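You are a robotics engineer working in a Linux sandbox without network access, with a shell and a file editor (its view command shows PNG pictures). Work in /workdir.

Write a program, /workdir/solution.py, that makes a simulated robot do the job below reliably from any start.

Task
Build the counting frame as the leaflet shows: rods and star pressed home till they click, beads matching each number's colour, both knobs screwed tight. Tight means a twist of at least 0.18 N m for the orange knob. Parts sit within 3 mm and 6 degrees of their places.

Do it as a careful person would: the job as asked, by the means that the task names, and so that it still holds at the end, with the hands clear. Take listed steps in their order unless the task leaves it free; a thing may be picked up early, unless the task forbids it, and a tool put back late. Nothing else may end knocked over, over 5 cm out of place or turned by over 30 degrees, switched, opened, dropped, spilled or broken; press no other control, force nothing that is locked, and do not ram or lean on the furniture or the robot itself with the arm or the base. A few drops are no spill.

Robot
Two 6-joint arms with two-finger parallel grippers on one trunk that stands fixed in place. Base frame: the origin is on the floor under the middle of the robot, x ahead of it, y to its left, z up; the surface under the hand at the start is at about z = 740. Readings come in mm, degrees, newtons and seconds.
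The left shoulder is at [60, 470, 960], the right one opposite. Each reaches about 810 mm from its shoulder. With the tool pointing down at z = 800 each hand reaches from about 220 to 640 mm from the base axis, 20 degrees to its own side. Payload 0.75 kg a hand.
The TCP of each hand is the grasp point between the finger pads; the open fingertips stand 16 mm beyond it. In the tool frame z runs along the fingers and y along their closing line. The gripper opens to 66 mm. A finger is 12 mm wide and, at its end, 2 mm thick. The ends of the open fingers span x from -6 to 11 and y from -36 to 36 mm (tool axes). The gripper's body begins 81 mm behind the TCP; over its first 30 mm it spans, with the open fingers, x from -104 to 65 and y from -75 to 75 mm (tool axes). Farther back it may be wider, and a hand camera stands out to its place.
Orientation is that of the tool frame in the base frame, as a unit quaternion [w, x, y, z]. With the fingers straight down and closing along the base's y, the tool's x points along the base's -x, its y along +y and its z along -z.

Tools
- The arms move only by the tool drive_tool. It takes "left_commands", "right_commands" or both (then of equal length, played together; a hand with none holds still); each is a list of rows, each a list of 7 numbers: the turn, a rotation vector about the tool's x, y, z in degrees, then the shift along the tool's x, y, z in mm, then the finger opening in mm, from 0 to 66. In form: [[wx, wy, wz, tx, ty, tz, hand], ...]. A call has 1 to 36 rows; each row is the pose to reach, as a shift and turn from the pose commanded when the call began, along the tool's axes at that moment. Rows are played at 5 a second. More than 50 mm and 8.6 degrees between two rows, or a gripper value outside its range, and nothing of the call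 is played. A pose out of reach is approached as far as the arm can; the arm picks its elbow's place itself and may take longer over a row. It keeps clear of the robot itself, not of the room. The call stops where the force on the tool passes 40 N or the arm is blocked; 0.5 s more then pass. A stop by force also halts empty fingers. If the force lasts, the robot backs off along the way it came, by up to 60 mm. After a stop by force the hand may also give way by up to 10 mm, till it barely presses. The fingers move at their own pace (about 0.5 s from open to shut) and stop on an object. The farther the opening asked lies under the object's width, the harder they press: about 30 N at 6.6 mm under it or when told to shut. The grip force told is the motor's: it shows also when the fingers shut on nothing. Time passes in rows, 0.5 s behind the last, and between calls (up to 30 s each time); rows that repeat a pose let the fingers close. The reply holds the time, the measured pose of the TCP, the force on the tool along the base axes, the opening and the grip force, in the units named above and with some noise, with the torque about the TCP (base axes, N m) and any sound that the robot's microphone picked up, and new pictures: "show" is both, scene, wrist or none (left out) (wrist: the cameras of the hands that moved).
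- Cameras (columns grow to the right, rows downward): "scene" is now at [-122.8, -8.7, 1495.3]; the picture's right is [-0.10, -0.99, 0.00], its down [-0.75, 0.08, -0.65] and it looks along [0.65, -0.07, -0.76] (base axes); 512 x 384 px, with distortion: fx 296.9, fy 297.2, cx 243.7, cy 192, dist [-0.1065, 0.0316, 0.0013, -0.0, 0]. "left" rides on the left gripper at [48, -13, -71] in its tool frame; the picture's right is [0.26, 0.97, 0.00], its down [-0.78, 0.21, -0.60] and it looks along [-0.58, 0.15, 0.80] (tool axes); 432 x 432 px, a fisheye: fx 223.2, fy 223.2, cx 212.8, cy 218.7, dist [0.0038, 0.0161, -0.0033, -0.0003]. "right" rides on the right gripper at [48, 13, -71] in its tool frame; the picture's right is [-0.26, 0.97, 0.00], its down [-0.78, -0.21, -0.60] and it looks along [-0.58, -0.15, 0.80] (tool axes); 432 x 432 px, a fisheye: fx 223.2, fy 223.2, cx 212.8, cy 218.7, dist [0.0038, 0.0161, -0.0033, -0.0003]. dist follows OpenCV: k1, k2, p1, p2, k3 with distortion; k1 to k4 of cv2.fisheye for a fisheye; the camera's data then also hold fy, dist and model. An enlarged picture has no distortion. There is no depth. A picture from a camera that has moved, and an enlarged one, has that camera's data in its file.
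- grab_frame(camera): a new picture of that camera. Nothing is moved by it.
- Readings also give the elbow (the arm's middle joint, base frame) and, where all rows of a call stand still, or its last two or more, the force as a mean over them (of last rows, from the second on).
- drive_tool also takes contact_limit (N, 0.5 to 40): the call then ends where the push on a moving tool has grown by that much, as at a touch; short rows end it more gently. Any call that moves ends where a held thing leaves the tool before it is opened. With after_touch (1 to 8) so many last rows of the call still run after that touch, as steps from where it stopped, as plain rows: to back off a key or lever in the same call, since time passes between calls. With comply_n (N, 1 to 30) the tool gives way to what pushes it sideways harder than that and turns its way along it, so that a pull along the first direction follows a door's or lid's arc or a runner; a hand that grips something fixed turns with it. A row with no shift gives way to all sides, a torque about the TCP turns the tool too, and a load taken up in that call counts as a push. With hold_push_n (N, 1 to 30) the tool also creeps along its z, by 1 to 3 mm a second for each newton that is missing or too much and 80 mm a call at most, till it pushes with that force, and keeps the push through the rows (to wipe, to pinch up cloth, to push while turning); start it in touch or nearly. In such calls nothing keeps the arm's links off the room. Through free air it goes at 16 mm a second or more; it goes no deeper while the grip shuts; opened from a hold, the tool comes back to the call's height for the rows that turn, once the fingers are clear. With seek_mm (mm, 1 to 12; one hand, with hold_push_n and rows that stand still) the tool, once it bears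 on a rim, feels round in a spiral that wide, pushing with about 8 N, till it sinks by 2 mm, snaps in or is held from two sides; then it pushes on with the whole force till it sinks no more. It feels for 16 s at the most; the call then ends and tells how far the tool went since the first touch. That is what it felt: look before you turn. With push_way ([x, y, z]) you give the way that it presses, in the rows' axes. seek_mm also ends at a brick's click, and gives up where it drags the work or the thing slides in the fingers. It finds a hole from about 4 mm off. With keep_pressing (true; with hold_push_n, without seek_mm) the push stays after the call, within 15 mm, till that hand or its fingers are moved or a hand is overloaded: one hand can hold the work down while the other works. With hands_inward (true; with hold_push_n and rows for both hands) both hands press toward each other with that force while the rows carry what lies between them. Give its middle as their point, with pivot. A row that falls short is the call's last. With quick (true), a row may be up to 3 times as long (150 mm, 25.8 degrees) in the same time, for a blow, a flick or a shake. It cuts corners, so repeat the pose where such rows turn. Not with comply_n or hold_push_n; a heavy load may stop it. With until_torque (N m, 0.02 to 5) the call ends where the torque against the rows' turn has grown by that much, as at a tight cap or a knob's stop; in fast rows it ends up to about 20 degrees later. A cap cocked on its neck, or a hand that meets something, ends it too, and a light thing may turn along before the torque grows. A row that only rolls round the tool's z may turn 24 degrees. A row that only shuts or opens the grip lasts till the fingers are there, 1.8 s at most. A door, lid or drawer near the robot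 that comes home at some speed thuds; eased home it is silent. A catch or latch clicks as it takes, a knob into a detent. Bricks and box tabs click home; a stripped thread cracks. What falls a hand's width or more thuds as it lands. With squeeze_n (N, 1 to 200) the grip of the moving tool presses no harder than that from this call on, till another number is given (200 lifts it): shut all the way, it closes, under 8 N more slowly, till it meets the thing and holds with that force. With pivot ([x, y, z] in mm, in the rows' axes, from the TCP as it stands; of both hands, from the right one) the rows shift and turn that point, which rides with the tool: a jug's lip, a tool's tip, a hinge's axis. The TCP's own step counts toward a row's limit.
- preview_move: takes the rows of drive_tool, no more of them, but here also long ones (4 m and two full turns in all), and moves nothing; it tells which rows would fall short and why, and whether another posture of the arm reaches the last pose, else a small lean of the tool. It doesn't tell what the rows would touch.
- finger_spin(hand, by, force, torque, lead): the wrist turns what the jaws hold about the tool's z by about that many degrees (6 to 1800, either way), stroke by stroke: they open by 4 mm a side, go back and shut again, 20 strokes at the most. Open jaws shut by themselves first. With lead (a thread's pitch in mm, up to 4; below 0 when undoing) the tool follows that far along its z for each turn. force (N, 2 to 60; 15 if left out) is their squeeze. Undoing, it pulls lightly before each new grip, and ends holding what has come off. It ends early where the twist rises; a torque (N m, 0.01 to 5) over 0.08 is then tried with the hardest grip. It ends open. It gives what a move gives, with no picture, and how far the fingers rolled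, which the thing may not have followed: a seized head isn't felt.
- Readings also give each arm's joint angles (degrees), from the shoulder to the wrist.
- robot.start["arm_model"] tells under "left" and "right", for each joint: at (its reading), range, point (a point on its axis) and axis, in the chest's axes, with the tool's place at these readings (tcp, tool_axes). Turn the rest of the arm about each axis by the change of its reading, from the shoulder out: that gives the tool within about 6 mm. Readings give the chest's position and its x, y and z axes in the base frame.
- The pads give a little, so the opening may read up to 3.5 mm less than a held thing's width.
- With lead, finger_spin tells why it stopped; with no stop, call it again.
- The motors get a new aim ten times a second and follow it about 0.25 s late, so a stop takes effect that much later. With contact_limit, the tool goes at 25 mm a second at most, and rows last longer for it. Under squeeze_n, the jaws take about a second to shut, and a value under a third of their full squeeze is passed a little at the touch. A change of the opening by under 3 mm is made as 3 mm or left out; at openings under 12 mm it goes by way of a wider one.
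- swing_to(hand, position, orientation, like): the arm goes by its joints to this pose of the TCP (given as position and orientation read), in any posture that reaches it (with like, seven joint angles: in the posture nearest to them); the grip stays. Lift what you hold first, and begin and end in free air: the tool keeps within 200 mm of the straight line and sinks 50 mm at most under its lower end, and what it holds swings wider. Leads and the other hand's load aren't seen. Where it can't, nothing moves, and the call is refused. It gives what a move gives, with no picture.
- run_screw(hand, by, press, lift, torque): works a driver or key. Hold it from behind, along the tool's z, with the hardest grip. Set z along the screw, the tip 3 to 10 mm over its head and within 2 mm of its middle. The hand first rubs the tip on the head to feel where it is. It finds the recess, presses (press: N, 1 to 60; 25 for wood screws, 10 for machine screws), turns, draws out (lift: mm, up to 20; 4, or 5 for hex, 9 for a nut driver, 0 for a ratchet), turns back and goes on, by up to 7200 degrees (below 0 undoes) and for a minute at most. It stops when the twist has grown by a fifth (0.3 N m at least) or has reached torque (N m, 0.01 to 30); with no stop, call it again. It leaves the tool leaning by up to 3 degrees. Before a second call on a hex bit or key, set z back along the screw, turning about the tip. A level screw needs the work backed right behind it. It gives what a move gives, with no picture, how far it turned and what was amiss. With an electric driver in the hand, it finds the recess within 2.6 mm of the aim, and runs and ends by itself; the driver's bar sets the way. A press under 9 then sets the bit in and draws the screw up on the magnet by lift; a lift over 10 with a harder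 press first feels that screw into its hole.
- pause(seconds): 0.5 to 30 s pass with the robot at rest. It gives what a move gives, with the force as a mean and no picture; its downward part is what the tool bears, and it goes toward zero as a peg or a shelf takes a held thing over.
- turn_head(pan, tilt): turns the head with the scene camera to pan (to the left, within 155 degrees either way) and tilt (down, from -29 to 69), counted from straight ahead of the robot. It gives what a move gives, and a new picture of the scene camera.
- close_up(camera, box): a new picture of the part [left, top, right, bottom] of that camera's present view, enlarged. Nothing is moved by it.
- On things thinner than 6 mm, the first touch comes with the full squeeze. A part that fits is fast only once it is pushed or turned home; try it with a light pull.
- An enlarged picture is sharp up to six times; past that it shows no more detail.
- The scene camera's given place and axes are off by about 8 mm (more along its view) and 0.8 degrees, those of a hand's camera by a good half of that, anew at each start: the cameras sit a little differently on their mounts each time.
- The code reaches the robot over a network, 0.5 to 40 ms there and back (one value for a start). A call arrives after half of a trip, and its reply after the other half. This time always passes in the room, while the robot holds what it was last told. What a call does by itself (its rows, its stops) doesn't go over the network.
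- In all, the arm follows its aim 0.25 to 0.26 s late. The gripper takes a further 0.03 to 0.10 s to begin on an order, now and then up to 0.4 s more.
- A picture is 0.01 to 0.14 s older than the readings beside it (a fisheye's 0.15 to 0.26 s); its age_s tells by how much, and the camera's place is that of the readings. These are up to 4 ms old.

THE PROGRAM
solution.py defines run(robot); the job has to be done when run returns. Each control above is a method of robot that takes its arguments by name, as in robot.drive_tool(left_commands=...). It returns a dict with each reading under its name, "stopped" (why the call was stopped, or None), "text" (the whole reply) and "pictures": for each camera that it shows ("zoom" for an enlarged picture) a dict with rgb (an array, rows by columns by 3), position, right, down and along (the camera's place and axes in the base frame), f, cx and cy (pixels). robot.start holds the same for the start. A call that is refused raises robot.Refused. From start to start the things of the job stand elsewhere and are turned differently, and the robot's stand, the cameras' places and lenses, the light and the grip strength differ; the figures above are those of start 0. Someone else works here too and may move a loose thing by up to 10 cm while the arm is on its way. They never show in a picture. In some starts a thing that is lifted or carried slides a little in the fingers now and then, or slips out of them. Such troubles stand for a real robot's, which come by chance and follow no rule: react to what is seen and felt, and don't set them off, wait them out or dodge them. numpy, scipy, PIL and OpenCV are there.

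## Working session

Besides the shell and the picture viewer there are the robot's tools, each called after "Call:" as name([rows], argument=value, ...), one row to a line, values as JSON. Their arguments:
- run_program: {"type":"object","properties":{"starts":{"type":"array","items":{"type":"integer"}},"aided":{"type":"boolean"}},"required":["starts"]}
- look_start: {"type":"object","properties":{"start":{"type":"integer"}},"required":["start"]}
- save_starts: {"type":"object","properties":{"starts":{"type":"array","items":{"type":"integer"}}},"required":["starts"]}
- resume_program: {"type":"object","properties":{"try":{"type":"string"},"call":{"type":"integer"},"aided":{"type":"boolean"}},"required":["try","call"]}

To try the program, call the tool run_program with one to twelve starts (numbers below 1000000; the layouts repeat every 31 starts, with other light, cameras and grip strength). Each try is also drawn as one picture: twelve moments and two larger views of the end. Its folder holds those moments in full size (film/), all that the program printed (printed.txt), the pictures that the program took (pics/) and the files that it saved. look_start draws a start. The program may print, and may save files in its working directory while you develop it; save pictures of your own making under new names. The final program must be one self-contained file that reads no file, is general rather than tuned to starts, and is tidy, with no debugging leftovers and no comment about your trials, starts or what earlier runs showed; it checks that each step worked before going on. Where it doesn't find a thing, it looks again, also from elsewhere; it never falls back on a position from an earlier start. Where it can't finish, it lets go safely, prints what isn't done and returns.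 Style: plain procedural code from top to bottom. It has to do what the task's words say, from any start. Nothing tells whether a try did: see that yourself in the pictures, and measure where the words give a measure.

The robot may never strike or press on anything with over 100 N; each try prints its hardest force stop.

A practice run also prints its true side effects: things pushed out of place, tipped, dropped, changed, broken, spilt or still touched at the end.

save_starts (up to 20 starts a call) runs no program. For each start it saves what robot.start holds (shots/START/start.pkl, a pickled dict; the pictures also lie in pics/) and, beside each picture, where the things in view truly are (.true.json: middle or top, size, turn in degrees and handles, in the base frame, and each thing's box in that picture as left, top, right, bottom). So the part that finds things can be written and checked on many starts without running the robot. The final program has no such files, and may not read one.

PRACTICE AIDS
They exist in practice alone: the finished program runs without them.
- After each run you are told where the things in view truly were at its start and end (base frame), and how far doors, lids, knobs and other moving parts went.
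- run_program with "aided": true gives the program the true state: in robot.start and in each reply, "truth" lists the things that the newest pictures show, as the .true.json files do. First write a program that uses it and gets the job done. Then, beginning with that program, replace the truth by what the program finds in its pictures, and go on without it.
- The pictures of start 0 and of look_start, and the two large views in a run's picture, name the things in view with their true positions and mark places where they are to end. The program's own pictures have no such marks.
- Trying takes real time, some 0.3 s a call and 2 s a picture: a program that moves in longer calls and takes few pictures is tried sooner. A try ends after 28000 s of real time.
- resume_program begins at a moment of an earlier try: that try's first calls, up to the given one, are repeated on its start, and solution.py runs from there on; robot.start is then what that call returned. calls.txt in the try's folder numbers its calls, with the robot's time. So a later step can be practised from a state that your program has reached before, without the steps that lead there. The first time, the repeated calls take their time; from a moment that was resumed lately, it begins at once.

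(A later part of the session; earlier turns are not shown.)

```bash
cd /workdir && cat src/a_geometry.py src/b_motion.py src/c_vision.py
```

```text
"""Builds the counting frame of the leaflet with two soft arms that are guided by their cameras.

Lengths are in mm and angles in degrees. A pose is a 4 x 4 matrix in the robot's base frame; a step
is six numbers: a shift and a rotation vector along the base axes.
"""
import itertools
import re
from types import SimpleNamespace as Record

import cv2
import numpy as np
from scipy.optimize import least_squares
from scipy.spatial.transform import Rotation

TABLE = 740.0
UP = np.array([0.0, 0.0, 1.0])


class Stuck(Exception):
    """The job can't be finished."""


class Mishap(Exception):
    """Something didn't go as planned: look round and try again."""


# ---------------------------------------------------------------- geometry

def unit(vectors):
    vectors = np.asarray(vectors, float)
    return vectors / (np.linalg.norm(vectors, axis=-1, keepdims=True) + 1e-12)


def length(vectors):
    return np.linalg.norm(vectors, axis=-1)


def wrap(angle, period=360.0):
    return (angle + period / 2) % period - period / 2


def bearing(vector):
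    return np.degrees(np.arctan2(vector[1], vector[0]))


def level(angle):
    """The level unit vector with this bearing."""
    return np.array([np.cos(np.radians(angle)), np.sin(np.radians(angle)), 0.0])


def turn(vector):
    return cv2.Rodrigues(np.radians(np.asarray(vector, float)))[0]


def turn_of(axes):
    return np.degrees(Rotation.from_matrix(axes[..., :3, :3]).as_rotvec())


def frame(position, axes=None, yaw=0.0):
    pose = np.eye(4)
    pose[:3, :3] = turn(UP * yaw) if axes is None else axes
    pose[:3, 3] = position
    return pose


def inverse(pose):
    return np.linalg.inv(pose)


def carry(pose, points):
    return np.asarray(points, float) @ pose[:3, :3].T + pose[:3, 3]


def shifted(pose, shift):
    return frame(pose[:3, 3] + shift, pose[:3, :3])


def stepped(pose, step):
    return frame(pose[:3, 3] + step[:3], turn(step[3:]) @ pose[:3, :3])


def step_between(start, end):
    spin = end[..., :3, :3] @ np.swapaxes(start[..., :3, :3], -1, -2)
    return np.concatenate([end[..., :3, 3] - start[..., :3, 3], turn_of(spin)], -1)


def yaw_of(pose):
    return bearing(pose[:3, 0])


def tool_axes(heading, tilt=0.0, roll=0.0):
    """Fingers down, then tilted outward along the heading, then rolled about themselves."""
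    return turn(UP * heading) @ turn([0, 180 - tilt, 0]) @ turn(UP * roll)


# ---------------------------------------------------------------- the arms' kinematics

UPPER_ARM, FOREARM, HAND = np.array([60.0, 0.0, 300.0]), 300.0, 200.0
JOINT_AXES = (2, 1, 1, 2, 1, 2)
JOINT_RANGE = np.array([[-170, 170], [-100, 66], [26, 168], [-110, 110], [18, 118], [-168, 168]])
USUAL_JOINTS = np.array([0.0, 30.0, 70.0, 0.0, 70.0, 0.0])


def links(arm, joints):
    """The frames of the six joints and of the tool; the joints may be a stack of postures."""
    angles = np.radians(joints)
    offsets = (arm.shoulder, 0, UPPER_ARM, UP * FOREARM, 0, 0, UP * HAND)
    frames = []
    for index, offset in enumerate(offsets):
        link = np.broadcast_to(np.eye(4), angles.shape[:-1] + (4, 4)).copy()
        link[..., :3, 3] = offset
        if index < 6:
            a, b = (JOINT_AXES[index] + 1) % 3, (JOINT_AXES[index] + 2) % 3
            link[..., a, a] = link[..., b, b] = np.cos(angles[..., index])
            link[..., b, a] = np.sin(angles[..., index])
            link[..., a, b] = -link[..., b, a]
        frames.append(frames[-1] @ link if frames else link)
    return frames


def forward(arm, joints):
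    return links(arm, joints)[-1]


def backward(arm, pose):
    """The joints for a pose with the elbow up; a pose that is too far gives a stretched arm."""
    wrist = pose[:3, 3] - pose[:3, 2] * HAND - arm.shoulder
    upper, crook = length(UPPER_ARM), np.arctan2(UPPER_ARM[0], UPPER_ARM[2])
    bend = np.arccos(np.clip((wrist @ wrist - upper ** 2 - FOREARM ** 2) / (2 * upper * FOREARM), -1, 1))
    lean = np.arctan2(length(wrist[:2]), wrist[2]) - np.arctan2(FOREARM * np.sin(bend), upper + FOREARM * np.cos(bend))
    rest = (turn(UP * bearing(wrist)) @ turn([0, np.degrees(lean + bend), 0])).T @ pose[:3, :3]
    return np.degrees([np.arctan2(wrist[1], wrist[0]), lean - crook, bend + crook, np.arctan2(rest[1, 2], rest[0, 2]),
                       np.arccos(np.clip(rest[2, 2], -1, 1)), np.arctan2(rest[2, 1], -rest[2, 0])])


def jacobian(arm, joints, point):
    """The step of a point that rides with the tool, for one degree of each joint."""
    frames = links(arm, joints)
    axes = np.array([frames[index][:3, axis] for index, axis in enumerate(JOINT_AXES)])
    levers = point - np.array([link[:3, 3] for link in frames[:6]])
    return np.vstack([np.radians(np.cross(axes, levers)).T, axes.T])


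def joint_errors(joints, error):
    """True minus read joint angles: an offset, a part that grows with the angle, and sag."""
    lean = np.radians(np.cumsum(joints[..., [1, 2, 4]], -1))
    wrong = error[:6] + error[6:12] * np.radians(joints - USUAL_JOINTS)
    wrong[..., [1, 2, 4]] += error[12:15] * (np.sin(lean) - [0.5, 1.0, 0.0])
    return wrong


def true_tool(arm, joints):
    return forward(arm, joints + joint_errors(joints, arm.error))


def joints_for(arm, pose):
    """The joint readings at which the tool truly has this pose."""
    true = backward(arm, pose)
    return true - joint_errors(true - joint_errors(true, arm.error), arm.error)


def room_of(joints):
    """How many degrees the joints stay within their range; below 0 they are out of it."""
    return min(np.min(joints - JOINT_RANGE[:, 0]), np.min(JOINT_RANGE[:, 1] - joints))


def room_in_joints(arm, pose):
    return room_of(joints_for(arm, pose))


# ---------------------------------------------------------------- moving

CAMERA_PLACE = np.array([48.0, 13.0, -71.0])
OPEN, SHUT = 66.0, 0.0
STIFFNESS = np.array([2.5, 4.0, 5.5, 1.2, 2.3, 0.6])


def read_pose(reply, side):
    w, x, y, z = reply[side + '_orientation']
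    return frame(reply[side + '_position'], Rotation.from_quat([x, y, z, w]).as_matrix())


def picture_pose(picture):
    axes = np.array([picture['right'], picture['down'], picture['along']], float).T
    return frame(picture['position'], Rotation.from_matrix(axes).as_matrix())


def new_arm(robot, side):
    start, sign = robot.start, 1 if side == 'left' else -1
    tool, camera = read_pose(start, side), picture_pose(start['pictures'][side])
    mount = frame(CAMERA_PLACE * [1, -sign, 1], tool[:3, :3].T @ camera[:3, :3])
    shoulder = np.add(start['chest position'], start['arm_model'][side]['point'][1]).round()
    arm = Record(robot=robot, side=side, sign=sign, shoulder=shoulder, mount=mount, error=np.zeros(21),
                 bias=tool[:3, 3] - (camera @ inverse(mount))[:3, 3], lens=start['pictures'][side],
                 balance=None, command=tool, adrift=False, opening=OPEN, load=None, clicked=False)
    note(arm, start)
    return arm


def note(arm, reply):
    """Keeps what a reply tells about the arm."""
    arm.reply, arm.still = reply, False
    arm.joints = backward(arm, shifted(read_pose(reply, arm.side), -arm.bias))
    arm.tool = true_tool(arm, arm.joints)
    arm.width = reply[arm.side + '_opening']
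    arm.force = np.array(reply[arm.side + '_ft_force'])
    arm.clicked |= bool(re.search(r'heard:.*(snap|click)', reply.get('text', '')))


def droop(arm, joints):
    """How far each joint hangs under its command, and how far friction holds it back either way."""
    frames = links(arm, joints)
    reach = length(0.7 * frames[4][:2, 3] + 0.3 * frames[6][:2, 3] - arm.shoulder[:2])
    hang = np.array([0.0, 0.0033 * reach - 0.33, 0.4, 0.0, 0.05, 0.0])
    return hang, np.array([0.15, 0.4 + 0.52 * hang[1], 0.42, 0.2, 0.28, 0.15])


def play(arm, commands, opening=None, **options):
    """Commands these joint postures, one a row, with rows put in where a step is too long."""
    arm.opening = arm.opening if opening is None else opening
    poses = [arm.command]
    for joints in commands:
        last = poses[-1]
        step = step_between(last, forward(arm, joints))
        rolling = length(step[:3]) + length(np.cross(step[3:], last[:3, 2])) < 1e-4
        count = int(max(length(step[:3]) / 48, length(step[3:]) / (23.5 if rolling else 8.3))) + 1
        poses += [stepped(last, step * (index + 1) / count) for index in range(count)]
    for first in range(1, len(poses), 36):
        moves = [inverse(arm.command) @ pose for pose in poses[first:first + 36]]
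        rows = [[*map(float, turn_of(move)), *map(float, move[:3, 3]), float(arm.opening)] for move in moves]
        reply = arm.robot.drive_tool(**{arm.side + '_commands': rows}, **options)
        note(arm, reply)
        if reply['stopped'] or 'out of reach' in reply['text']:
            arm.command, arm.adrift = forward(arm, rest_command(arm, arm.joints)), True
            return reply['stopped']
        arm.command = poses[first + len(moves) - 1]
    return None


def rest_command(arm, joints):
    """The command under which the arm stays at these joints without straining."""
    return joints - droop(arm, joints)[0]


def follow(arm, path, opening=None):
    """Moves through these joint postures, with each joint led by its friction."""
    commands, last = [], arm.joints
    for joints in path:
        hang, friction = droop(arm, joints)
        commands.append(joints - hang + friction * np.clip((joints - last) / 0.1, -1, 1))
        last = joints
    stopped = play(arm, commands + [commands[-1], rest_command(arm, last)], opening)
    if stopped:
        raise Mishap(stopped)


def line(arm, *poses, speed=25.0):
    """Moves the tool straight from pose to pose, by this many mm a row."""
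    path, last = [], arm.tool
    for pose in poses:
        step = step_between(last, pose)
        count = int(max(length(step[:3]) / speed, length(step[3:]) / 6.0)) + 1
        path += [joints_for(arm, stepped(last, step * (index + 1) / count)) for index in range(count)]
        last = pose
    if min(room_of(joints) for joints in path) < min(room_of(arm.joints) - 2, -6):
        raise Mishap(f'the {arm.side} hand has no straight way to its goal')
    follow(arm, path)


def swing(arm, pose):
    """Goes to a pose by the joints, in free air, and tells whether it could. After this the
    commanded pose is known exactly, which it is not once a move has been stopped."""
    joints = rest_command(arm, joints_for(arm, pose))
    command = forward(arm, joints)
    x, y, z, w = Rotation.from_matrix(command[:3, :3]).as_quat()
    like = np.insert(joints * [-arm.sign, 1, 1, -arm.sign, 1, -arm.sign], 2, 0.0)
    try:
        reply = arm.robot.swing_to(hand=arm.side, position=command[:3, 3].tolist(),
                                   orientation=[float(w), float(x), float(y), float(z)], like=like.tolist())
    except arm.robot.Refused:
        return False
    note(arm, reply)
    arm.command, arm.adrift = command, bool(reply['stopped'])
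    return not arm.adrift


def wait(arm):
    """Waits till the arm has come to rest, as pictures are older than their readings."""
    for _ in range(4):
        if arm.still:
            break
        before = arm.tool
        note(arm, arm.robot.pause(seconds=0.5))
        arm.still = length(arm.tool[:3, 3] - before[:3, 3]) < 0.8


def parked(arm):
    return frame([250, arm.sign * 430, TABLE + 320], tool_axes(0))


# ---------------------------------------------------------------- pictures

WOOD_TINT = np.array([1.0, 0.81, 0.60])
PAINTS = {'purple': (256, 322, 0.28), 'blue': (195, 256, 0.33), 'red': (338, 370, 0.52), 'green': (80, 178, 0.27),
          'orange': (10, 27, 0.72), 'yellow': (36, 60, 0.68)}


def camera_pose(job, camera):
    """Where a camera truly is."""
    if camera is job.scene:
        return camera.given @ stepped(np.eye(4), camera.error)
    return camera.tool @ stepped(camera.mount, camera.error[15:])


def look(job, camera, points, margin=0.0):
    """An enlarged picture that takes in these points and a margin in mm round them."""
    if camera is not job.scene:
        wait(camera)
    lens, local = camera.lens, carry(inverse(camera_pose(job, camera)), np.reshape(points, (-1, 3)))
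    radius = np.minimum(np.arctan2(length(local[:, :2]), local[:, 2]), 1.0)
    if lens.get('model') != 'fisheye':
        radius = np.tan(radius) * (1 + lens.get('dist', [0])[0] * np.tan(radius) ** 2 * 0.8)
    pixels = unit(local[:, :2]) * radius[:, None] * lens['f'] + [lens['cx'], lens['cy']]
    border = (margin / length(local) * lens['f'])[:, None]
    size = np.array(lens['rgb'].shape[1::-1])
    low = np.clip((pixels - border).min(0), 0, size - 24)
    high = np.clip((pixels + border).max(0), low + 24, size)
    picture = job.robot.close_up(camera=camera.side, box=[*map(int, low), *map(int, high)])['pictures']['zoom']
    joints = None
    if camera is not job.scene:
        camera.joints = joints = backward(camera, picture_pose(picture) @ inverse(camera.mount))
        camera.tool = true_tool(camera, joints)
    return new_view(camera, picture['rgb'], picture['f'], [picture['cx'], picture['cy']], camera_pose(job, camera), joints)


def new_view(camera, rgb, focal, centre, pose, joints):
    image = cv2.GaussianBlur(rgb.astype(np.float32), (0, 0), 0.7)
    if camera.balance is None:
        camera.balance = colour_balance(image)
    return Record(camera=camera, image=image * camera.balance, focal=focal, centre=np.array(centre), pose=pose, joints=joints)


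def colour_balance(image):
    """The gains that give the wood in a picture its usual tint."""
    hue, saturation, value = np.moveaxis(cv2.cvtColor(image / 255, cv2.COLOR_RGB2HSV), -1, 0)
    wood = image[(hue > 12) & (hue < 75) & (saturation > 0.15) & (value > 0.3) & (value < 0.98)]
    if len(wood) < 1000:
        return np.ones(3, np.float32)
    gains = WOOD_TINT / np.median(wood / wood[:, :1], 0)
    return (gains / gains.mean()).astype(np.float32)


def painted(colours, paint, depth=1.0):
    """Which of these colours are of this paint. Less depth admits the paler shades of a glossy flank."""
    hue, saturation, value = np.moveaxis(cv2.cvtColor(np.ascontiguousarray(colours / 255), cv2.COLOR_RGB2HSV), -1, 0)
    low, high, least = PAINTS[paint]
    return ((hue - low) % 360 < high - low) & (saturation > least * depth) & (saturation * value > (0.3 if least > 0.6 else 0.08) * depth)


def project(view, points):
    local = carry(inverse(view.pose), points)
    return local[..., :2] / np.maximum(local[..., 2:], 1.0) * view.focal + view.centre


def in_picture(view, pixels, border=2):
    return np.all((pixels > border) & (pixels < np.array(view.image.shape[1::-1]) - 1 - border), -1)


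def sample(image, pixels):
    pixels = pixels.astype(np.float32)
    return cv2.remap(image, pixels[..., 0], pixels[..., 1], cv2.INTER_LINEAR, borderMode=cv2.BORDER_REPLICATE)


def all_pixels(view):
    return np.moveaxis(np.indices(view.image.shape[:2])[::-1], 0, -1)


def on_level(view, pixels, height):
    """Where the rays through these pixels meet a level plane."""
    flat = (np.reshape(pixels, (-1, 2)) - view.centre) / view.focal
    rays = np.c_[flat, np.ones(len(flat))] @ view.pose[:3, :3].T
    return view.pose[:3, 3] + rays * ((height - view.pose[2, 3]) / np.minimum(rays[:, 2], -1e-3))[:, None]


def patches(view, mask, height, least, most):
    """The middles, on a level plane, of the patches of a mask that show so many square mm to the camera."""
    _, _, stats, middles = cv2.connectedComponentsWithStats(mask.astype(np.uint8))
    places = on_level(view, middles[1:], height)
    local = carry(inverse(view.pose), places)
    area = stats[1:, 4] * (local[:, 2] / view.focal) ** 2 * local[:, 2] / length(local)
    return places[(area > least) & (area < most)]


# ---------------------------------------------------------------- fitting shapes to pictures
# A shape is a function of the eye's place in the thing's own frame. It gives the outlines seen from
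# there as (points, tangents, kind), running counter-clockwise. The kind is a paint, 'hole', 'steel', 'wood' or 'any'.

def ring(middle, radius, count=16):
    angles = np.arange(count) * 2 * np.pi / count
    spokes = np.c_[np.cos(angles), np.sin(angles), np.zeros(count)]
    return middle + radius * spokes, np.cross(UP, spokes)


def lathe(profile, middle=(0.0, 0.0, 0.0)):
    """Points on the body that a profile of (radius, height) sweeps out round an upright axis."""
    return np.vstack([ring(np.add(middle, UP * height), radius, 48)[0] for radius, height in profile])


def silhouette(bodies, eye, spacing):
    """The outline of convex bodies taken together; each is a cloud of points."""
    middle = np.vstack(bodies).mean(0)
    toward = unit(eye - middle)
    across = unit(np.cross(toward, [0.31, 0.57, 0.11]))

    def flat(points):
        return (points - eye) @ np.c_[across, np.cross(toward, across)] * (length(eye - middle) / ((eye - points) @ toward))[:, None]

    hulls = [body[cv2.convexHull(flat(body).astype(np.float32), returnPoints=False)[:, 0]] for body in bodies]
    rims = [np.roll(flat(hull), -1, 0) - flat(hull) for hull in hulls]
    pieces = []
    for hull, rim in zip(hulls, rims):
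        run = np.append(0, np.cumsum(length(rim)))
        marks = np.arange(spacing / 2, min(run[-1], 1000), spacing)
        side = np.searchsorted(run, marks) - 1
        sides = (np.roll(hull, -1, 0) - hull)[side]
        points = hull[side] + sides * ((marks - run[side]) / length(rim)[side])[:, None]
        free = np.ones(len(points), bool)
        for other, other_rim in zip(hulls, rims):
            if other is not hull:
                outward = unit(other_rim[:, ::-1] * [1, -1])
                free &= np.sum((flat(points)[:, None] - flat(other)) * outward, -1).max(1) > 0.8
        pieces.append((points[free], unit(sides[free])))
    return tuple(map(np.vstack, zip(*pieces)))


def find_edges(view, points, tangents, kind, reach):
    """Seeks the edge across each outline point. Gives the outward normals, how far out the edges lie,
    which were found, which are in the picture, and the size of a pixel there."""
    rays = points - view.pose[:3, 3]
    normals = unit(np.cross(rays, tangents))
    pixel = np.maximum(rays @ view.pose[:3, 2], 1.0) / view.focal
    stride = max(reach, 2.5 * np.median(pixel)) / 12
    gap = int(np.clip(np.ceil(1.2 * np.median(pixel) / stride), 1, 6))
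    skirt = 2 * gap + 1
    offsets = np.arange(-12 - skirt, 13 + skirt) * stride
    across = points[:, None] + offsets[:, None] * normals[:, None]
    smear = tangents * np.maximum(pixel, 0.6 if kind == 'wood' else 0.0)[:, None]
    colours = sum(sample(view.image, project(view, across + way * smear[:, None])) for way in (-1, 0, 1)) / 3
    inner, outer = colours[:, :25], colours[:, -25:]
    rise = colours[:, skirt + gap:skirt + gap + 25] - colours[:, skirt - gap:skirt - gap + 25]
    strength = length(rise)
    if kind in PAINTS:
        fitting = painted(inner, kind, 0.65) & ~painted(outer, kind, 0.8)
    elif kind == 'hole':
        fitting = inner.sum(-1) < 0.62 * outer.sum(-1)
    elif kind == 'steel':
        fitting = (inner[..., 0] < 1.3 * inner[..., 2] + 10) & (outer[..., 0] > 1.2 * outer[..., 2])
    else:
        fitting = (inner.sum(-1) > 150) & (inner[..., 0] > 1.12 * inner[..., 2]) | (kind == 'any')
    peak = (strength[:, 1:-1] >= strength[:, :-2]) & (strength[:, 1:-1] >= strength[:, 2:]) & fitting[:, 1:-1]
    score = np.sqrt(strength[:, 1:-1]) * peak * np.exp(-0.5 * (np.arange(-11, 12) / 11) ** 2)
    best, each = score.argmax(1) + 1, np.arange(len(points))
    before, top, after = (strength[each, best + way] for way in (-1, 0, 1))
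    found = peak[each, best - 1] & (top > (5 if kind == 'wood' else 12))
    distance = (best - 12 + 0.5 * (before - after) / np.minimum(before - 2 * top + after, -1e-6)) * stride
    shown = in_picture(view, project(view, points), 4)
    return normals, np.where(found, distance, 0.0), found & shown, shown, pixel


def new_part(shape, pose, spread):
    """A thing to be fitted: its shape, its expected pose and how far it may be from that."""
    return Record(shape=shape, pose=pose, spread=np.array(spread, float), support=0.0, count=0)


def gather_edges(view, part, reach):
    """Points on the edges found for a part, with their normals and weights, and how many were sought."""
    rows, sought = [np.zeros((0, 8))], 0
    for points, tangents, kind in part.shape(carry(inverse(part.pose), view.pose[:3, 3])):
        if not len(points):
            continue
        points = carry(part.pose, points)
        normals, distance, found, shown, pixel = find_edges(view, points, tangents @ part.pose[:3, :3].T, kind, reach)
        noise = np.hypot(0.12, 0.4 * pixel) * (1.5 if kind == 'wood' else 1.0)
        rows.append(np.c_[points, normals, distance, noise][found])
        sought += shown.sum()
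    return np.vstack(rows), sought


def fit(views, part, reaches=(4.0, 2.0, 1.0)):
    """Moves a part till its outlines lie on the edges in the views, and notes how well they do."""
    expected, prior = part.pose, np.diag(part.spread ** -2.0)
    for reach in reaches:
        gathered = [gather_edges(view, part, reach) for view in views]
        edges = np.vstack([rows for rows, _ in gathered])
        normals, distance, noise = edges[:, 3:6], edges[:, 6], edges[:, 7]
        slopes = np.c_[normals, np.radians(np.cross(edges[:, :3] - part.pose[:3, 3], normals))]
        pull, step = prior @ step_between(part.pose, expected), np.zeros(6)
        for tolerance in np.geomspace(reach, reach / 8, 6):
            weights = 1 / (1 + ((distance - slopes @ step) / np.maximum(tolerance, 1.5 * noise)) ** 2) ** 2 / (2 * noise) ** 2
            part.certainty = slopes.T @ (slopes * weights[:, None])
            step = np.linalg.solve(part.certainty + prior, slopes.T @ (weights * distance) + pull)
        part.pose = stepped(part.pose, step)
    part.count = int(np.sum(np.abs(distance - slopes @ step) < 2.5 * noise))
    part.support = part.count / max(sum(sought for _, sought in gathered), 1)
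    return part
```

```bash
cd /workdir && cat src/f_parts.py src/g_survey.py
```

```text
# ---------------------------------------------------------------- the loose parts
# The frame of each lies in its middle, with z along its hole or length. The rail's x runs along it,
# and the star's x toward one of its points.

HEIGHTS = {'rod': 126.0, 'rail': 12.0, 'knob': 24.0, 'star': 13.0, **dict.fromkeys(COLOURS, 18.0)}
RADII = {'rod': 4.0, 'rail': 14.0, 'knob': 14.0, 'star': 26.0, **dict.fromkeys(COLOURS, 15.0)}
PAINT_OF = {'knob': 'orange', 'star': 'yellow', **{colour: colour for colour in COLOURS}}
TRAY_FLOOR, HOLDER_FLOOR, HOLDER_TOP = 5.0, 9.0, 35.0
RAIL_HALF, PEG_HEIGHT = 135.0, 9.0
RAIL_HOLES = np.array([[along, 0.0, 6.0] for along in (-122, -75, -25, 25, 75, 122)])


def rounded_rim(radius, height, rim):
    angles = np.radians([0, 22.5, 45, 67.5, 90])
    return list(zip(radius - rim + rim * np.cos(angles), height + np.sign(height) * rim * (np.sin(angles) - 1)))


def star_point(angle):
    corners = np.vstack([ring(level(angle) * 23, 3, 24)[0], level(angle + 36) * 14, level(angle - 36) * 14, np.zeros(3)])
    return np.vstack([corners + UP * 6.5, corners - UP * 6.5])


BODIES = {'knob': [lathe(rounded_rim(14, 12, 4) + [(14, -3.4)]), lathe([(8.7, -3.4), (8.7, -12)])],
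          'star': [star_point(angle) for angle in range(0, 360, 72)],
          'post': [lathe([(9, -90), (9, -19.8), (8.2, -19)]), lathe([(4, -19), (4, -1.2), (2.8, 0)])],
          'peg': [lathe([(3.5, 6), (3.5, 14.3), (2.8, 15)])],
          'rod': [lathe([(2.8, -63), (4, -61.8), (4, 61.8), (2.8, 63)])],
          **dict.fromkeys(COLOURS, [lathe(rounded_rim(15, 9, 3.2) + rounded_rim(15, -9, 3.2))])}


def rail_shape(eye):
    """The rim and the holes of the face that is turned to the eye."""
    corners = np.array([[RAIL_HALF * x, 14.0 * y, 6.0] for x, y in ((-1, -1), (1, -1), (1, 1), (-1, 1), (-1, -1))])
    sides = [(np.linspace(start, end, count + 2)[1:-1], np.tile(unit(end - start), (count, 1)))
             for start, end, count in zip(corners, corners[1:], (40, 8, 40, 8))]
    holes = [ring(hole, 4.45) for hole in RAIL_HOLES]
    over = [1, *np.sign(eye[[2, 2]])]
    return [(*(np.vstack(rows) * over for rows in zip(*outline)), edge) for outline, edge in ((holes, 'hole'), (sides, 'wood'))]


def rod_shape(eye):
    """The flanks of a rod and, more closely set, the rims of its ends. From near by, the end's bevel shows too."""
    points, tangents = silhouette(BODIES['rod'], eye, 0.6)
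    kept = (np.abs(tangents[:, 2]) < 0.9) | (np.arange(len(points)) % 4 == 0)
    outlines = [(points[kept], tangents[kept], 'wood')]
    if eye[2] > 80 and length(eye) < 400:
        points, tangents = ring(UP * 61.8, 4.0, 28)
        near = np.sum(unit(points * [1, 1, 0]) * unit(eye - points), 1) > 0.15
        outlines += [(points[near], tangents[near], 'wood'), (*ring(UP * 63, 2.8, 24), 'wood')]
    return outlines


def tip_shape(eye):
    """The end of a held rod that stands out from the fingers."""
    points, tangents, _ = rod_shape(eye)[0]
    return [(points[points[:, 2] < 15], tangents[points[:, 2] < 15], 'any')]


def post_shape(eye):
    """The outline of a post with its stud; its frame lies in the stud's tip."""
    points, tangents = silhouette(BODIES['post'], eye, 1.0)
    stud, shaft = points[:, 2] > -17, (points[:, 2] < -17) & (points[:, 2] > -85) & (np.arange(len(points)) % 2 == 0)
    return [(points[stud], tangents[stud], 'steel'), (points[shaft], tangents[shaft], 'wood')]


def shape_of(kind):
    if kind in PAINT_OF:
        return lambda eye: [(*silhouette(BODIES[kind], eye, 1.5), PAINT_OF[kind])]
    return {'rail': rail_shape, 'rod': rod_shape, 'tip': tip_shape, 'post': post_shape}[kind]


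def outlines_of(kind, eye, hidden):
    """The outlines of a part but for what lies between the two heights that are hidden."""
    outlines = [(points, tangents, edge, (points[:, 2] < hidden[0]) | (points[:, 2] > hidden[1])) for points, tangents, edge in shape_of(kind)(eye)]
    return [(points[kept], tangents[kept], edge) for points, tangents, edge, kept in outlines]


def fitted(views, kind, pose, spread, reaches=(4.0, 2.5, 1.5, 1.0), pivot=0.0, hidden=(99, 99)):
    """A part fitted to views. Its spread holds for the point at the pivot's height."""
    def shape(eye):
        return [(points - UP * pivot, tangents, edge) for points, tangents, edge in outlines_of(kind, eye + UP * pivot, hidden)]

    part = fit(views, new_part(shape, pose @ frame(UP * pivot), spread), reaches)
    part.kind, part.pose = kind, part.pose @ frame(-UP * pivot)
    return part


def best_of(parts):
    return max(parts, key=lambda part: part.support, default=None)


def upright(part):
    return part.pose[2, 2] > 0.75


def lying(position, heading):
    """The pose of a thing that lies on its side, with its z along the heading."""
    return frame(position, turn(UP * heading) @ turn([0, 90, 0]))


def floor_behind(job, view, point, rise):
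    """The height of what a thing lies on that is seen toward this point, with its middle so far over that."""
    local = carry(inverse(job.base), on_level(view, project(view, point), job.base[2, 3] + rise)[0])
    return job.base[2, 3] if np.all(np.abs(local[:2]) < BASE_HALF[:2]) else job.table + TRAY_FLOOR


def painted_parts(job, view, kind):
    """The beads of one colour, the knobs or the star that a view shows, upright or fallen over."""
    parts = []
    for place in patches(view, painted(view.image, PAINT_OF[kind]), job.table + TRAY_FLOOR + HEIGHTS[kind] / 2, 250, 2200):
        floor = floor_behind(job, view, place, HEIGHTS[kind] / 2)
        place = on_level(view, project(view, place), floor + HEIGHTS[kind] / 2)[0]
        part = best_of(fitted([view], kind, frame(place, yaw=yaw), [6, 6, 3, 2, 2, 20 if kind == 'star' else 0.1])
                       for yaw in ((0, 18, 36, 54) if kind == 'star' else (0,)))
        if part.support < 0.8 and kind != 'star':
            place = on_level(view, project(view, place), floor + RADII[kind] - 2)[0]
            poses = [lying(place, heading) for heading in range(0, 360 if kind == 'knob' else 180, 30)]
            poses += [frame(place, turn([180, 0, 0]))] * (kind == 'knob')
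            fallen = best_of(fitted([view], kind, pose, [6, 6, 3, 4, 4, 15]) for pose in poses)
            part = fallen if fallen.support > max(part.support + 0.15, 0.75) else part
        if part.support > 0.45:
            parts.append(part)
    return parts


def greenness(image):
    """A measure in which the rods' paler wood exceeds the other wood and the white trays."""
    return image @ np.float32([-0.53, 1.0, -0.47]) / (image.sum(-1) + 30) * 1000


def outline_pixels(view, pose, points, tangents, moves):
    """Where an outline of a thing at this pose shows after each of the moves, and the picture's ways along and across it."""
    points, tangents = carry(pose, points), tangents @ pose[:3, :3].T
    normals = unit(np.cross(points - view.pose[:3, 3], tangents))
    return project(view, points + moves[:, None]), *(unit(project(view, points + 0.1 * way) - project(view, points)) for way in (tangents, normals))


def contrast(image, pixels, way):
    return sample(image, pixels + way) - sample(image, pixels - way)


def plainest_rod(view, poses, moves, hidden):
    """Tries a rod at each of these poses, shifted by each of the moves. Gives the pose at which its outline
    stands out best, the first pose and short moves being favoured, and how plainly it does (about 1 at best)."""
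    image = cv2.GaussianBlur(view.image, (0, 0), 0.8)
    shades, tint = np.log(image + 25) * 100, cv2.GaussianBlur(greenness(image), (0, 0), 1.2)
    woody = ((image[..., 0] > 1.2 * image[..., 2]) | (image[..., 0] < 90)).astype(np.float32)
    best = (-np.inf, None, 0.0)
    for pose in poses:
        outlines = outlines_of('rod', carry(inverse(pose), view.pose[:3, 3]), hidden)[:2]
        pixels, along, across = outline_pixels(view, pose, *map(np.vstack, zip(*[outline[:2] for outline in outlines])), moves)
        edge = length(contrast(shades, pixels, 2 * across)) - length(contrast(shades, pixels, 2 * along))
        signs = np.clip(edge / 14, -0.3, 1) + 0.6 * np.clip(contrast(tint, pixels, -4 * across) / 5, -1, 1)
        sums = np.sum((signs * sample(woody, pixels - 4 * across) - 0.25) * in_picture(view, pixels), 1)
        scores = sums - 0.15 * (length(moves) + length(step_between(poses[0], pose)[3:]))
        if scores.max() > best[0]:
            best = scores.max(), shifted(pose, moves[scores.argmax()]), sums[scores.argmax()] / len(along)
    return best[1:]


def rod_tint(view):
    """How much greener than the wood round it each pixel is, and which pixels are of wood."""
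    image = cv2.GaussianBlur(view.image, (0, 0), 1.0)
    tint = greenness(image)
    woody = (image[..., 2] < 0.85 * image[..., 0]) & (image[..., 2] > 0.45 * image[..., 0]) & (image[..., 0] > 60) & (tint < 25)
    around = cv2.medianBlur(np.clip(np.where(woody, tint, 0) * 4 + 128, 0, 255).astype(np.uint8), 31) / np.float32(4) - 32
    return np.clip(tint - around, -2, 6) * woody, woody


def rod_likeness(view, tint, woody, axis, height):
    """How much each pixel looks like the middle of a rod with this axis, at about this height."""
    pixels = all_pixels(view)
    places = on_level(view, pixels, height).reshape(*woody.shape, 3)
    along = unit(project(view, places + axis) - pixels)
    across = along[..., ::-1] * [1, -1]
    slopes = np.stack([cv2.Sobel(view.image, cv2.CV_32F, 1 - way, way) / 8 for way in (0, 1)], -1)
    edge = np.clip(length(np.sum(slopes * across[:, :, None], -1)) - length(np.sum(slopes * along[:, :, None], -1)), 0, 6).astype(np.float32)
    half = across * (RADII['rod'] * view.focal / length(places - view.pose[:3, 3]))[..., None]
    return (np.minimum(sample(edge, pixels + half), sample(edge, pixels - half)) * woody + tint).astype(np.float32)


def rods_along(view, likeness, axis, height, seen):
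    """Rods with this axis whose upper end is at this height and shows for the length seen."""
    ends = on_level(view, np.argwhere(likeness > 3)[:, ::-1], height)[:30000]
    if not len(ends):
        return []
    inside, beyond = (sample(likeness, project(view, ends[:, None] + np.outer(steps, axis)))
                      for steps in (-np.arange(1, seen, 3), np.arange(6, 24, 3)))
    scores = inside.mean(1) + 0.4 * (inside[:, :6].mean(1) - beyond.mean(1) - np.quantile(inside, 0.5, 1))
    rods = []
    while len(rods) < 6 and scores.max() > 3.0:
        end = ends[scores.argmax()]
        rods.append((scores.max(), end - axis * HEIGHTS['rod'] / 2))
        column = project(view, end + np.outer([100, -120], axis))
        scores[distance_to_segments(project(view, ends), column[:1], column[1:]) < 8 * view.focal / length(end - view.pose[:3, 3])] = 0
    return rods


def standing_rods(job, view):
    """The rods that stand upright, in the holder or beside it."""
    top = job.table + HOLDER_FLOOR + HEIGHTS['rod']
    likeness = rod_likeness(view, *rod_tint(view), UP, top - 50)
    rods = []
    for score, middle in rods_along(view, likeness, UP, top, 95):
        if len(job.holder) and length(job.holder[:, :2] - middle[:2]).min() > 40:
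            middle = on_level(view, project(view, middle + UP * 63), top - HOLDER_FLOOR + 1)[0] - UP * 63
            score *= sample(newness(job, view), project(view, middle + grid([0], [0], range(-55, 60, 5)))[None]).mean()
        rods.append(fitted([view], 'rod', frame(middle), [4, 4, 0.5, 1, 1, 0.1], (2, 1.5), 60.0, (-70, -35)))
        rods[-1].support *= min(score / 8, 1.0)
    return [rod for rod in rods if rod.support > 0.35 and rod.pose[0, 3] > 330]


def newness(job, view):
    """How much each pixel differs, from 0 to 1, from what the head's camera saw before the building began."""
    if view.camera is not job.scene or not job.earlier:
        return np.ones(view.image.shape[:2], np.float32)
    old = min(job.earlier, key=lambda old: length(old.centre / old.focal - view.centre / view.focal))
    change = length(view.image - sample(old.image, (all_pixels(view) - view.centre) * old.focal / view.focal + old.centre))
    return np.clip(cv2.blur(change, (5, 5)) / 12 - 0.8, 0, 1)


def fallen_rods(job, view):
    """Rods that lie on their side, as new strips of paler wood between two edges. Their support is how clearly that shows."""
    tint, woody = rod_tint(view)
    layers, height = np.dstack([view.image, tint, woody, newness(job, view)]).astype(np.float32), job.table + RADII['rod'] + 1
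    middle, ticks, found = on_level(view, np.array(woody.shape[::-1]) / 2, height)[0], np.arange(-300, 300, 1.5), []
    for heading in range(0, 180, 3):
        places = middle + ticks[:, None, None] * level(heading) + ticks[:, None] * level(heading + 90)
        pixels = project(view, places)
        chart = np.dstack([sample(layers[..., :3], pixels), sample(layers[..., 3:], pixels)])
        along, across = (length(np.gradient(chart[..., :3], axis=axis)) for axis in (0, 1))
        edge = cv2.dilate(np.clip(across - along, 0, 12), np.ones((1, 2)))
        likeness = (np.minimum(np.roll(edge, 3, 1), np.roll(edge, -3, 1)) / 2 * chart[..., 4] + chart[..., 3]) * chart[..., 5] * in_picture(view, pixels)
        thirds = [np.roll(cv2.blur(likeness.astype(np.float32), (1, 27)), shift, 0) for shift in (-28, 0, 28, -58, 58)]
        scores = (np.mean(thirds[:3], 0) + np.min(thirds[:3], 0)) / 2 - 0.2 * np.maximum(*thirds[3:])
        peaks = (scores == cv2.dilate(scores, np.ones((41, 9)))) & (scores > 2)
        found += [(score, place, heading) for score, place in zip(scores[peaks], places[peaks])]
    rods, strips = [], []
    for score, place, heading in sorted(found, key=lambda peak: -peak[0]):
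        strip = place + np.outer([-70, 70, -25, 25], level(heading))
        if all(distance_to_segments(strip[2:], other[:1], other[1:2]).max() > 12 for other in strips):
            strips.append(strip)
            for floor in {floor_behind(job, view, point, 4.0) for point in strip[2:]}:
                pose = lying(on_level(view, project(view, place), floor + 2.5)[0], heading)
                rods.append(Record(kind='rod', pose=pose, support=score / 10, count=40))
    return rods


def peg_shows(view, pose):
    """Whether the outline of the peg stands out on the rail's z side."""
    eye, moves = carry(inverse(pose), view.pose[:3, 3]), grid(*[np.linspace(-1.5, 1.5, 7)] * 2, [0]) @ pose[:3, :3].T
    pixels, *ways = outline_pixels(view, pose, *silhouette(BODIES['peg'], eye, 0.8), moves)
    shades = np.log(view.image.sum(-1) + 75) * 100
    along, across = (np.minimum(np.abs(contrast(shades, pixels, way * 0.7 * view.focal / length(eye))), 15) for way in ways)
    log('peg', (across - along).mean(1).max())
    return (across - along).mean(1).max() > 2.1


def dark_spots(job, view):
    """What may be holes in wood that lies on the table."""
    grey, height = view.image.sum(-1), job.table + 20
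    size = int(14 * view.focal / length(on_level(view, view.centre, height)[0] - view.pose[:3, 3])) | 1
    around = cv2.morphologyEx(grey, cv2.MORPH_CLOSE, cv2.getStructuringElement(cv2.MORPH_ELLIPSE, (size, size)))
    return patches(view, (grey < 0.66 * around) & (view.image[..., 0] >= view.image[..., 2]) & (around > 150), height, 6, 90)[:80]


def rails_in_views(job, views):
    """The rail as found by the row of its holes, which is longer than that of the rods' holder."""
    spots, guesses = np.vstack([dark_spots(job, view) for view in views]), []
    for one, other in spots[np.argwhere(np.triu(np.abs(length(spots[:, None] - spots) - 50) < 5))]:
        misses = length(((one + other) / 2 + np.outer(RAIL_HOLES[:, 0] / 50, other - one))[:, None] - spots).min(1)
        matched = RAIL_HOLES[misses < 5 + np.abs(RAIL_HOLES[:, 0]) / 30, 0]
        if len(matched) >= 4 and np.ptp(matched) > 180:
            guesses.append(Record(pose=frame((one + other) / 2, yaw=bearing(other - one)), support=54 - np.minimum(misses, 9).sum(), count=1))
    rails = [fitted([view for view in views if in_picture(view, project(view, carry(guess.pose, RAIL_HOLES))).any()], 'rail',
                    guess.pose @ frame(np.zeros(3), turn([roll, 0, 0])) @ frame(-6 * UP), [10, 10, 4, 12, 12, 4], (6, 4, 3, 2, 1.5))
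             for guess in distinct(guesses)[:3] for roll in (0, -25, 25, -50, 50, -85, 85)]
    for rail in rails:
        holes = on_level(views[0], project(views[0], carry(rail.pose, RAIL_HOLES)), spots[0, 2])
        rail.support *= np.mean(length(holes[:, None] - spots).min(1) < 3) ** 1.5 * (1 - abs(rail.pose[2, 1]) / 4)
    return [rail for rail in rails if rail.support > 0.25 and rail.count > 40]


# ---------------------------------------------------------------- what lies on the table
# Obstacles are rows of balls: x, y, z and radius.

TILES = ((545, 0), (545, -340), (545, 340), (330, -260), (330, 260), (330, 0))
PLATFORM_EDGE, PLATFORM_TOP, LEAFLET_EDGE, TRAY_DEPTH = 180.0, 835.0, 715.0, 312.0


def balls(points, radius):
    points = np.reshape(points, (-1, 3))
    return np.c_[points, np.full(len(points), radius)]


def grid(*ticks):
    return np.array(list(itertools.product(*ticks)), float)


def balls_of(kind):
    if kind == 'rod':
        return balls(grid([0], [0], np.linspace(-59, 59, 21)), 4.0)
    if kind == 'rail':
        return balls(np.vstack([grid(np.linspace(-129, 129, 31), [-8, 8], [0]), UP * 9]), 6.2)
    half = HEIGHTS[kind] / 2 - 3
    return balls([ring(UP * height, RADII[kind] - 3, 14)[0] for height in (-half, 0, half)], 3.2)


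BALLS = {kind: balls_of(kind) for kind in HEIGHTS}
BLOCK_BALLS = balls(grid(np.linspace(-138, 138, 24), np.linspace(-53, 53, 10), [-7]), 7.5)
POST_BALLS = np.vstack([balls(grid([0], [0], np.arange(5, 92, 7)), 9.5), balls(grid([0], [0], np.arange(95, 114, 6)), 4.5)])
SHOULDER_BALLS = balls([ring([60, side, height], 75, 20)[0] for side in (470, -470) for height in range(850, 1000, 25)], 15.0)
LANE = balls(grid(range(230, 460, 20), range(-150, 131, 20), [TABLE]), 10.0)


def placed(pose, cloud):
    return np.c_[carry(pose, cloud[:, :3]), cloud[:, 3]]


def obstacles(job, without=None):
    """All that a hand has to keep clear of, but for one part or one post, given by its number."""
    clouds = [SHOULDER_BALLS, job.rims, job.holder, placed(job.base, BLOCK_BALLS)]
    clouds += [placed(job.base @ frame(post), POST_BALLS) for number, post in enumerate(POSTS) if number is not without]
    clouds += [placed(job.base @ part.pose, BALLS[part.kind]) for part in job.built if part is not without]
    clouds += [placed(part.pose, BALLS[part.kind]) for part in job.loose if part is not without]
    return np.vstack(clouds)


def tray_rims(job, views):
    """The rims of the white trays, from the near part of the table as seen from above."""
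    cell = 4.0
    xs, ys = np.arange(230, 600, cell), np.arange(-620, 620, cell)
    places = grid(xs, ys, [job.table + 17]).reshape(len(xs), len(ys), 3)
    white = np.zeros(places.shape[:2], np.uint8)
    for view in views:
        colours = sample(view.image, project(view, places))
        white |= in_picture(view, project(view, places)) & (colours[..., 2] > 0.8 * colours[..., 0]) & (colours.min(-1) > 75)
    rims = [np.zeros((0, 4))]
    for contour in cv2.findContours(cv2.morphologyEx(white, cv2.MORPH_OPEN, np.ones((3, 3))), cv2.RETR_EXTERNAL, cv2.CHAIN_APPROX_SIMPLE)[0]:
        corners = cv2.boxPoints(cv2.minAreaRect(contour))[:, ::-1] * cell + [xs[0], ys[0]]
        one, other = np.c_[corners[np.argsort(corners[:, 0])[:2]], np.full(2, job.table + 11)]
        if cv2.contourArea(contour) * cell ** 2 > 8000 and 150 < length(other - one) < 320:
            across = unit(other - one)
            back = np.cross(across, UP) * np.sign(across[1])
            corners = np.array([one, other, other, one]) + 7 * np.outer([1, -1, -1, 1], across) + np.outer([9, 9, TRAY_DEPTH, TRAY_DEPTH], back)
            rims += [balls(np.linspace(start, end, 32), 7.0) for start, end in zip(corners, np.roll(corners, 1, 0))]
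    return np.vstack(rims)


def in_line(view, points, cloud, margin):
    """The share of these points that a view shows within a margin of the balls of a cloud."""
    scale = length(cloud[:, :3] - view.pose[:3, 3]) / view.focal
    gaps = length(project(view, np.reshape(points, (-1, 1, 3))) - project(view, cloud[:, :3])) * scale - cloud[:, 3]
    return np.mean(gaps.min(1, initial=np.inf) < margin)


def on_the_frame(job, view, part):
    """Whether what looks like a part is rather something of the frame itself, or the rods' holder."""
    if part.kind == 'rail':
        blocks = [job.holder] + [placed(job.base, BLOCK_BALLS)] * bool(job.empty_holes)
        return any(in_line(view, carry(part.pose, RAIL_HOLES), block, 4.0) > 0.45 for block in blocks)
    alike = [placed(job.base @ seat, BALLS[kind]) for _, kind, seat in STEPS[:len(job.built) + 1] if kind == part.kind]
    if part.kind == 'rod':
        alike += [placed(job.base @ frame(post), POST_BALLS) for post in POSTS]
        if upright(part):
            alike = [np.vstack([*alike, placed(job.base, BLOCK_BALLS)])]
    points = placed(part.pose, BALLS['rod'])[:, :3] if part.kind == 'rod' else part.pose[:3, 3]
    return any(in_line(view, points, cloud, 7.0) > 0.6 for cloud in alike)


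def believable(job, view, parts):
    """Those of these parts that lie loose, but for any at a place where a hand has looked for it in vain."""
    return [part for part in parts if part.pose[0, 3] < LEAFLET_EDGE + 10 and not on_the_frame(job, view, part)
            and all(other.kind != part.kind or length(other.pose[:3, 3] - part.pose[:3, 3]) > 12 for other in job.phantoms)]


def distinct(parts):
    """These parts with the clearest first, and each only once."""
    kept = []
    for part in sorted(parts, key=lambda part: -part.support * min(part.count, 40)):
        if all(length(part.pose[:3, 3] - other.pose[:3, 3]) > 20 for other in kept):
            kept.append(part)
    return kept


def loose_parts(job, views, kind):
    """The loose parts of a kind that these views of one camera show, but for fallen rods."""
    if kind == 'rail':
        return believable(job, views[0], rails_in_views(job, views))
    return [part for view in views for part in believable(job, view, standing_rods(job, view) if kind == 'rod' else painted_parts(job, view, kind))]


def head_views(job):
    return [look(job, job.scene, grid([x - 175, x + 185], [y - 175, y + 175], [job.table, job.table + 60])) for x, y in TILES]


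def note_holder(job):
    """Takes the holder to lie under the row of standing rods, once all four are seen."""
    rods = np.array([part.pose[:3, 3] for part in job.loose if part.kind == 'rod' and upright(part)])
    if len(rods) == 4 and length(rods - rods.mean(0)).max() < 85:
        way = np.linalg.svd(rods - rods.mean(0))[2][0]
        middle = np.append(rods.mean(0)[:2], job.table + HOLDER_TOP - 8)
        job.holder = balls(middle + grid(np.arange(-92, 93, 11.5), [-8, 8]) @ [way, np.cross(UP, way)], 8.5)


def survey(job):
    """Looks the whole table over with the head's camera and notes the loose parts and the trays."""
    views = head_views(job)
    job.rims, job.loose = tray_rims(job, views), []
    for kind, count in {'rod': 4, 'rail': 1, 'knob': 2, 'star': 1, 'purple': 1, 'blue': 2, 'red': 3, 'green': 4}.items():
        count -= sum(part.kind == kind for part in [*job.built, job.left.load, job.right.load] if part)
        job.loose += distinct(loose_parts(job, views, kind))[:count] if count else []
    note_holder(job)
    log('survey', [(p.kind, *p.pose[:3, 3].round().astype(int).tolist(), round(p.pose[2, 2].item(), 1), round(float(p.support), 2)) for p in job.loose])
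```

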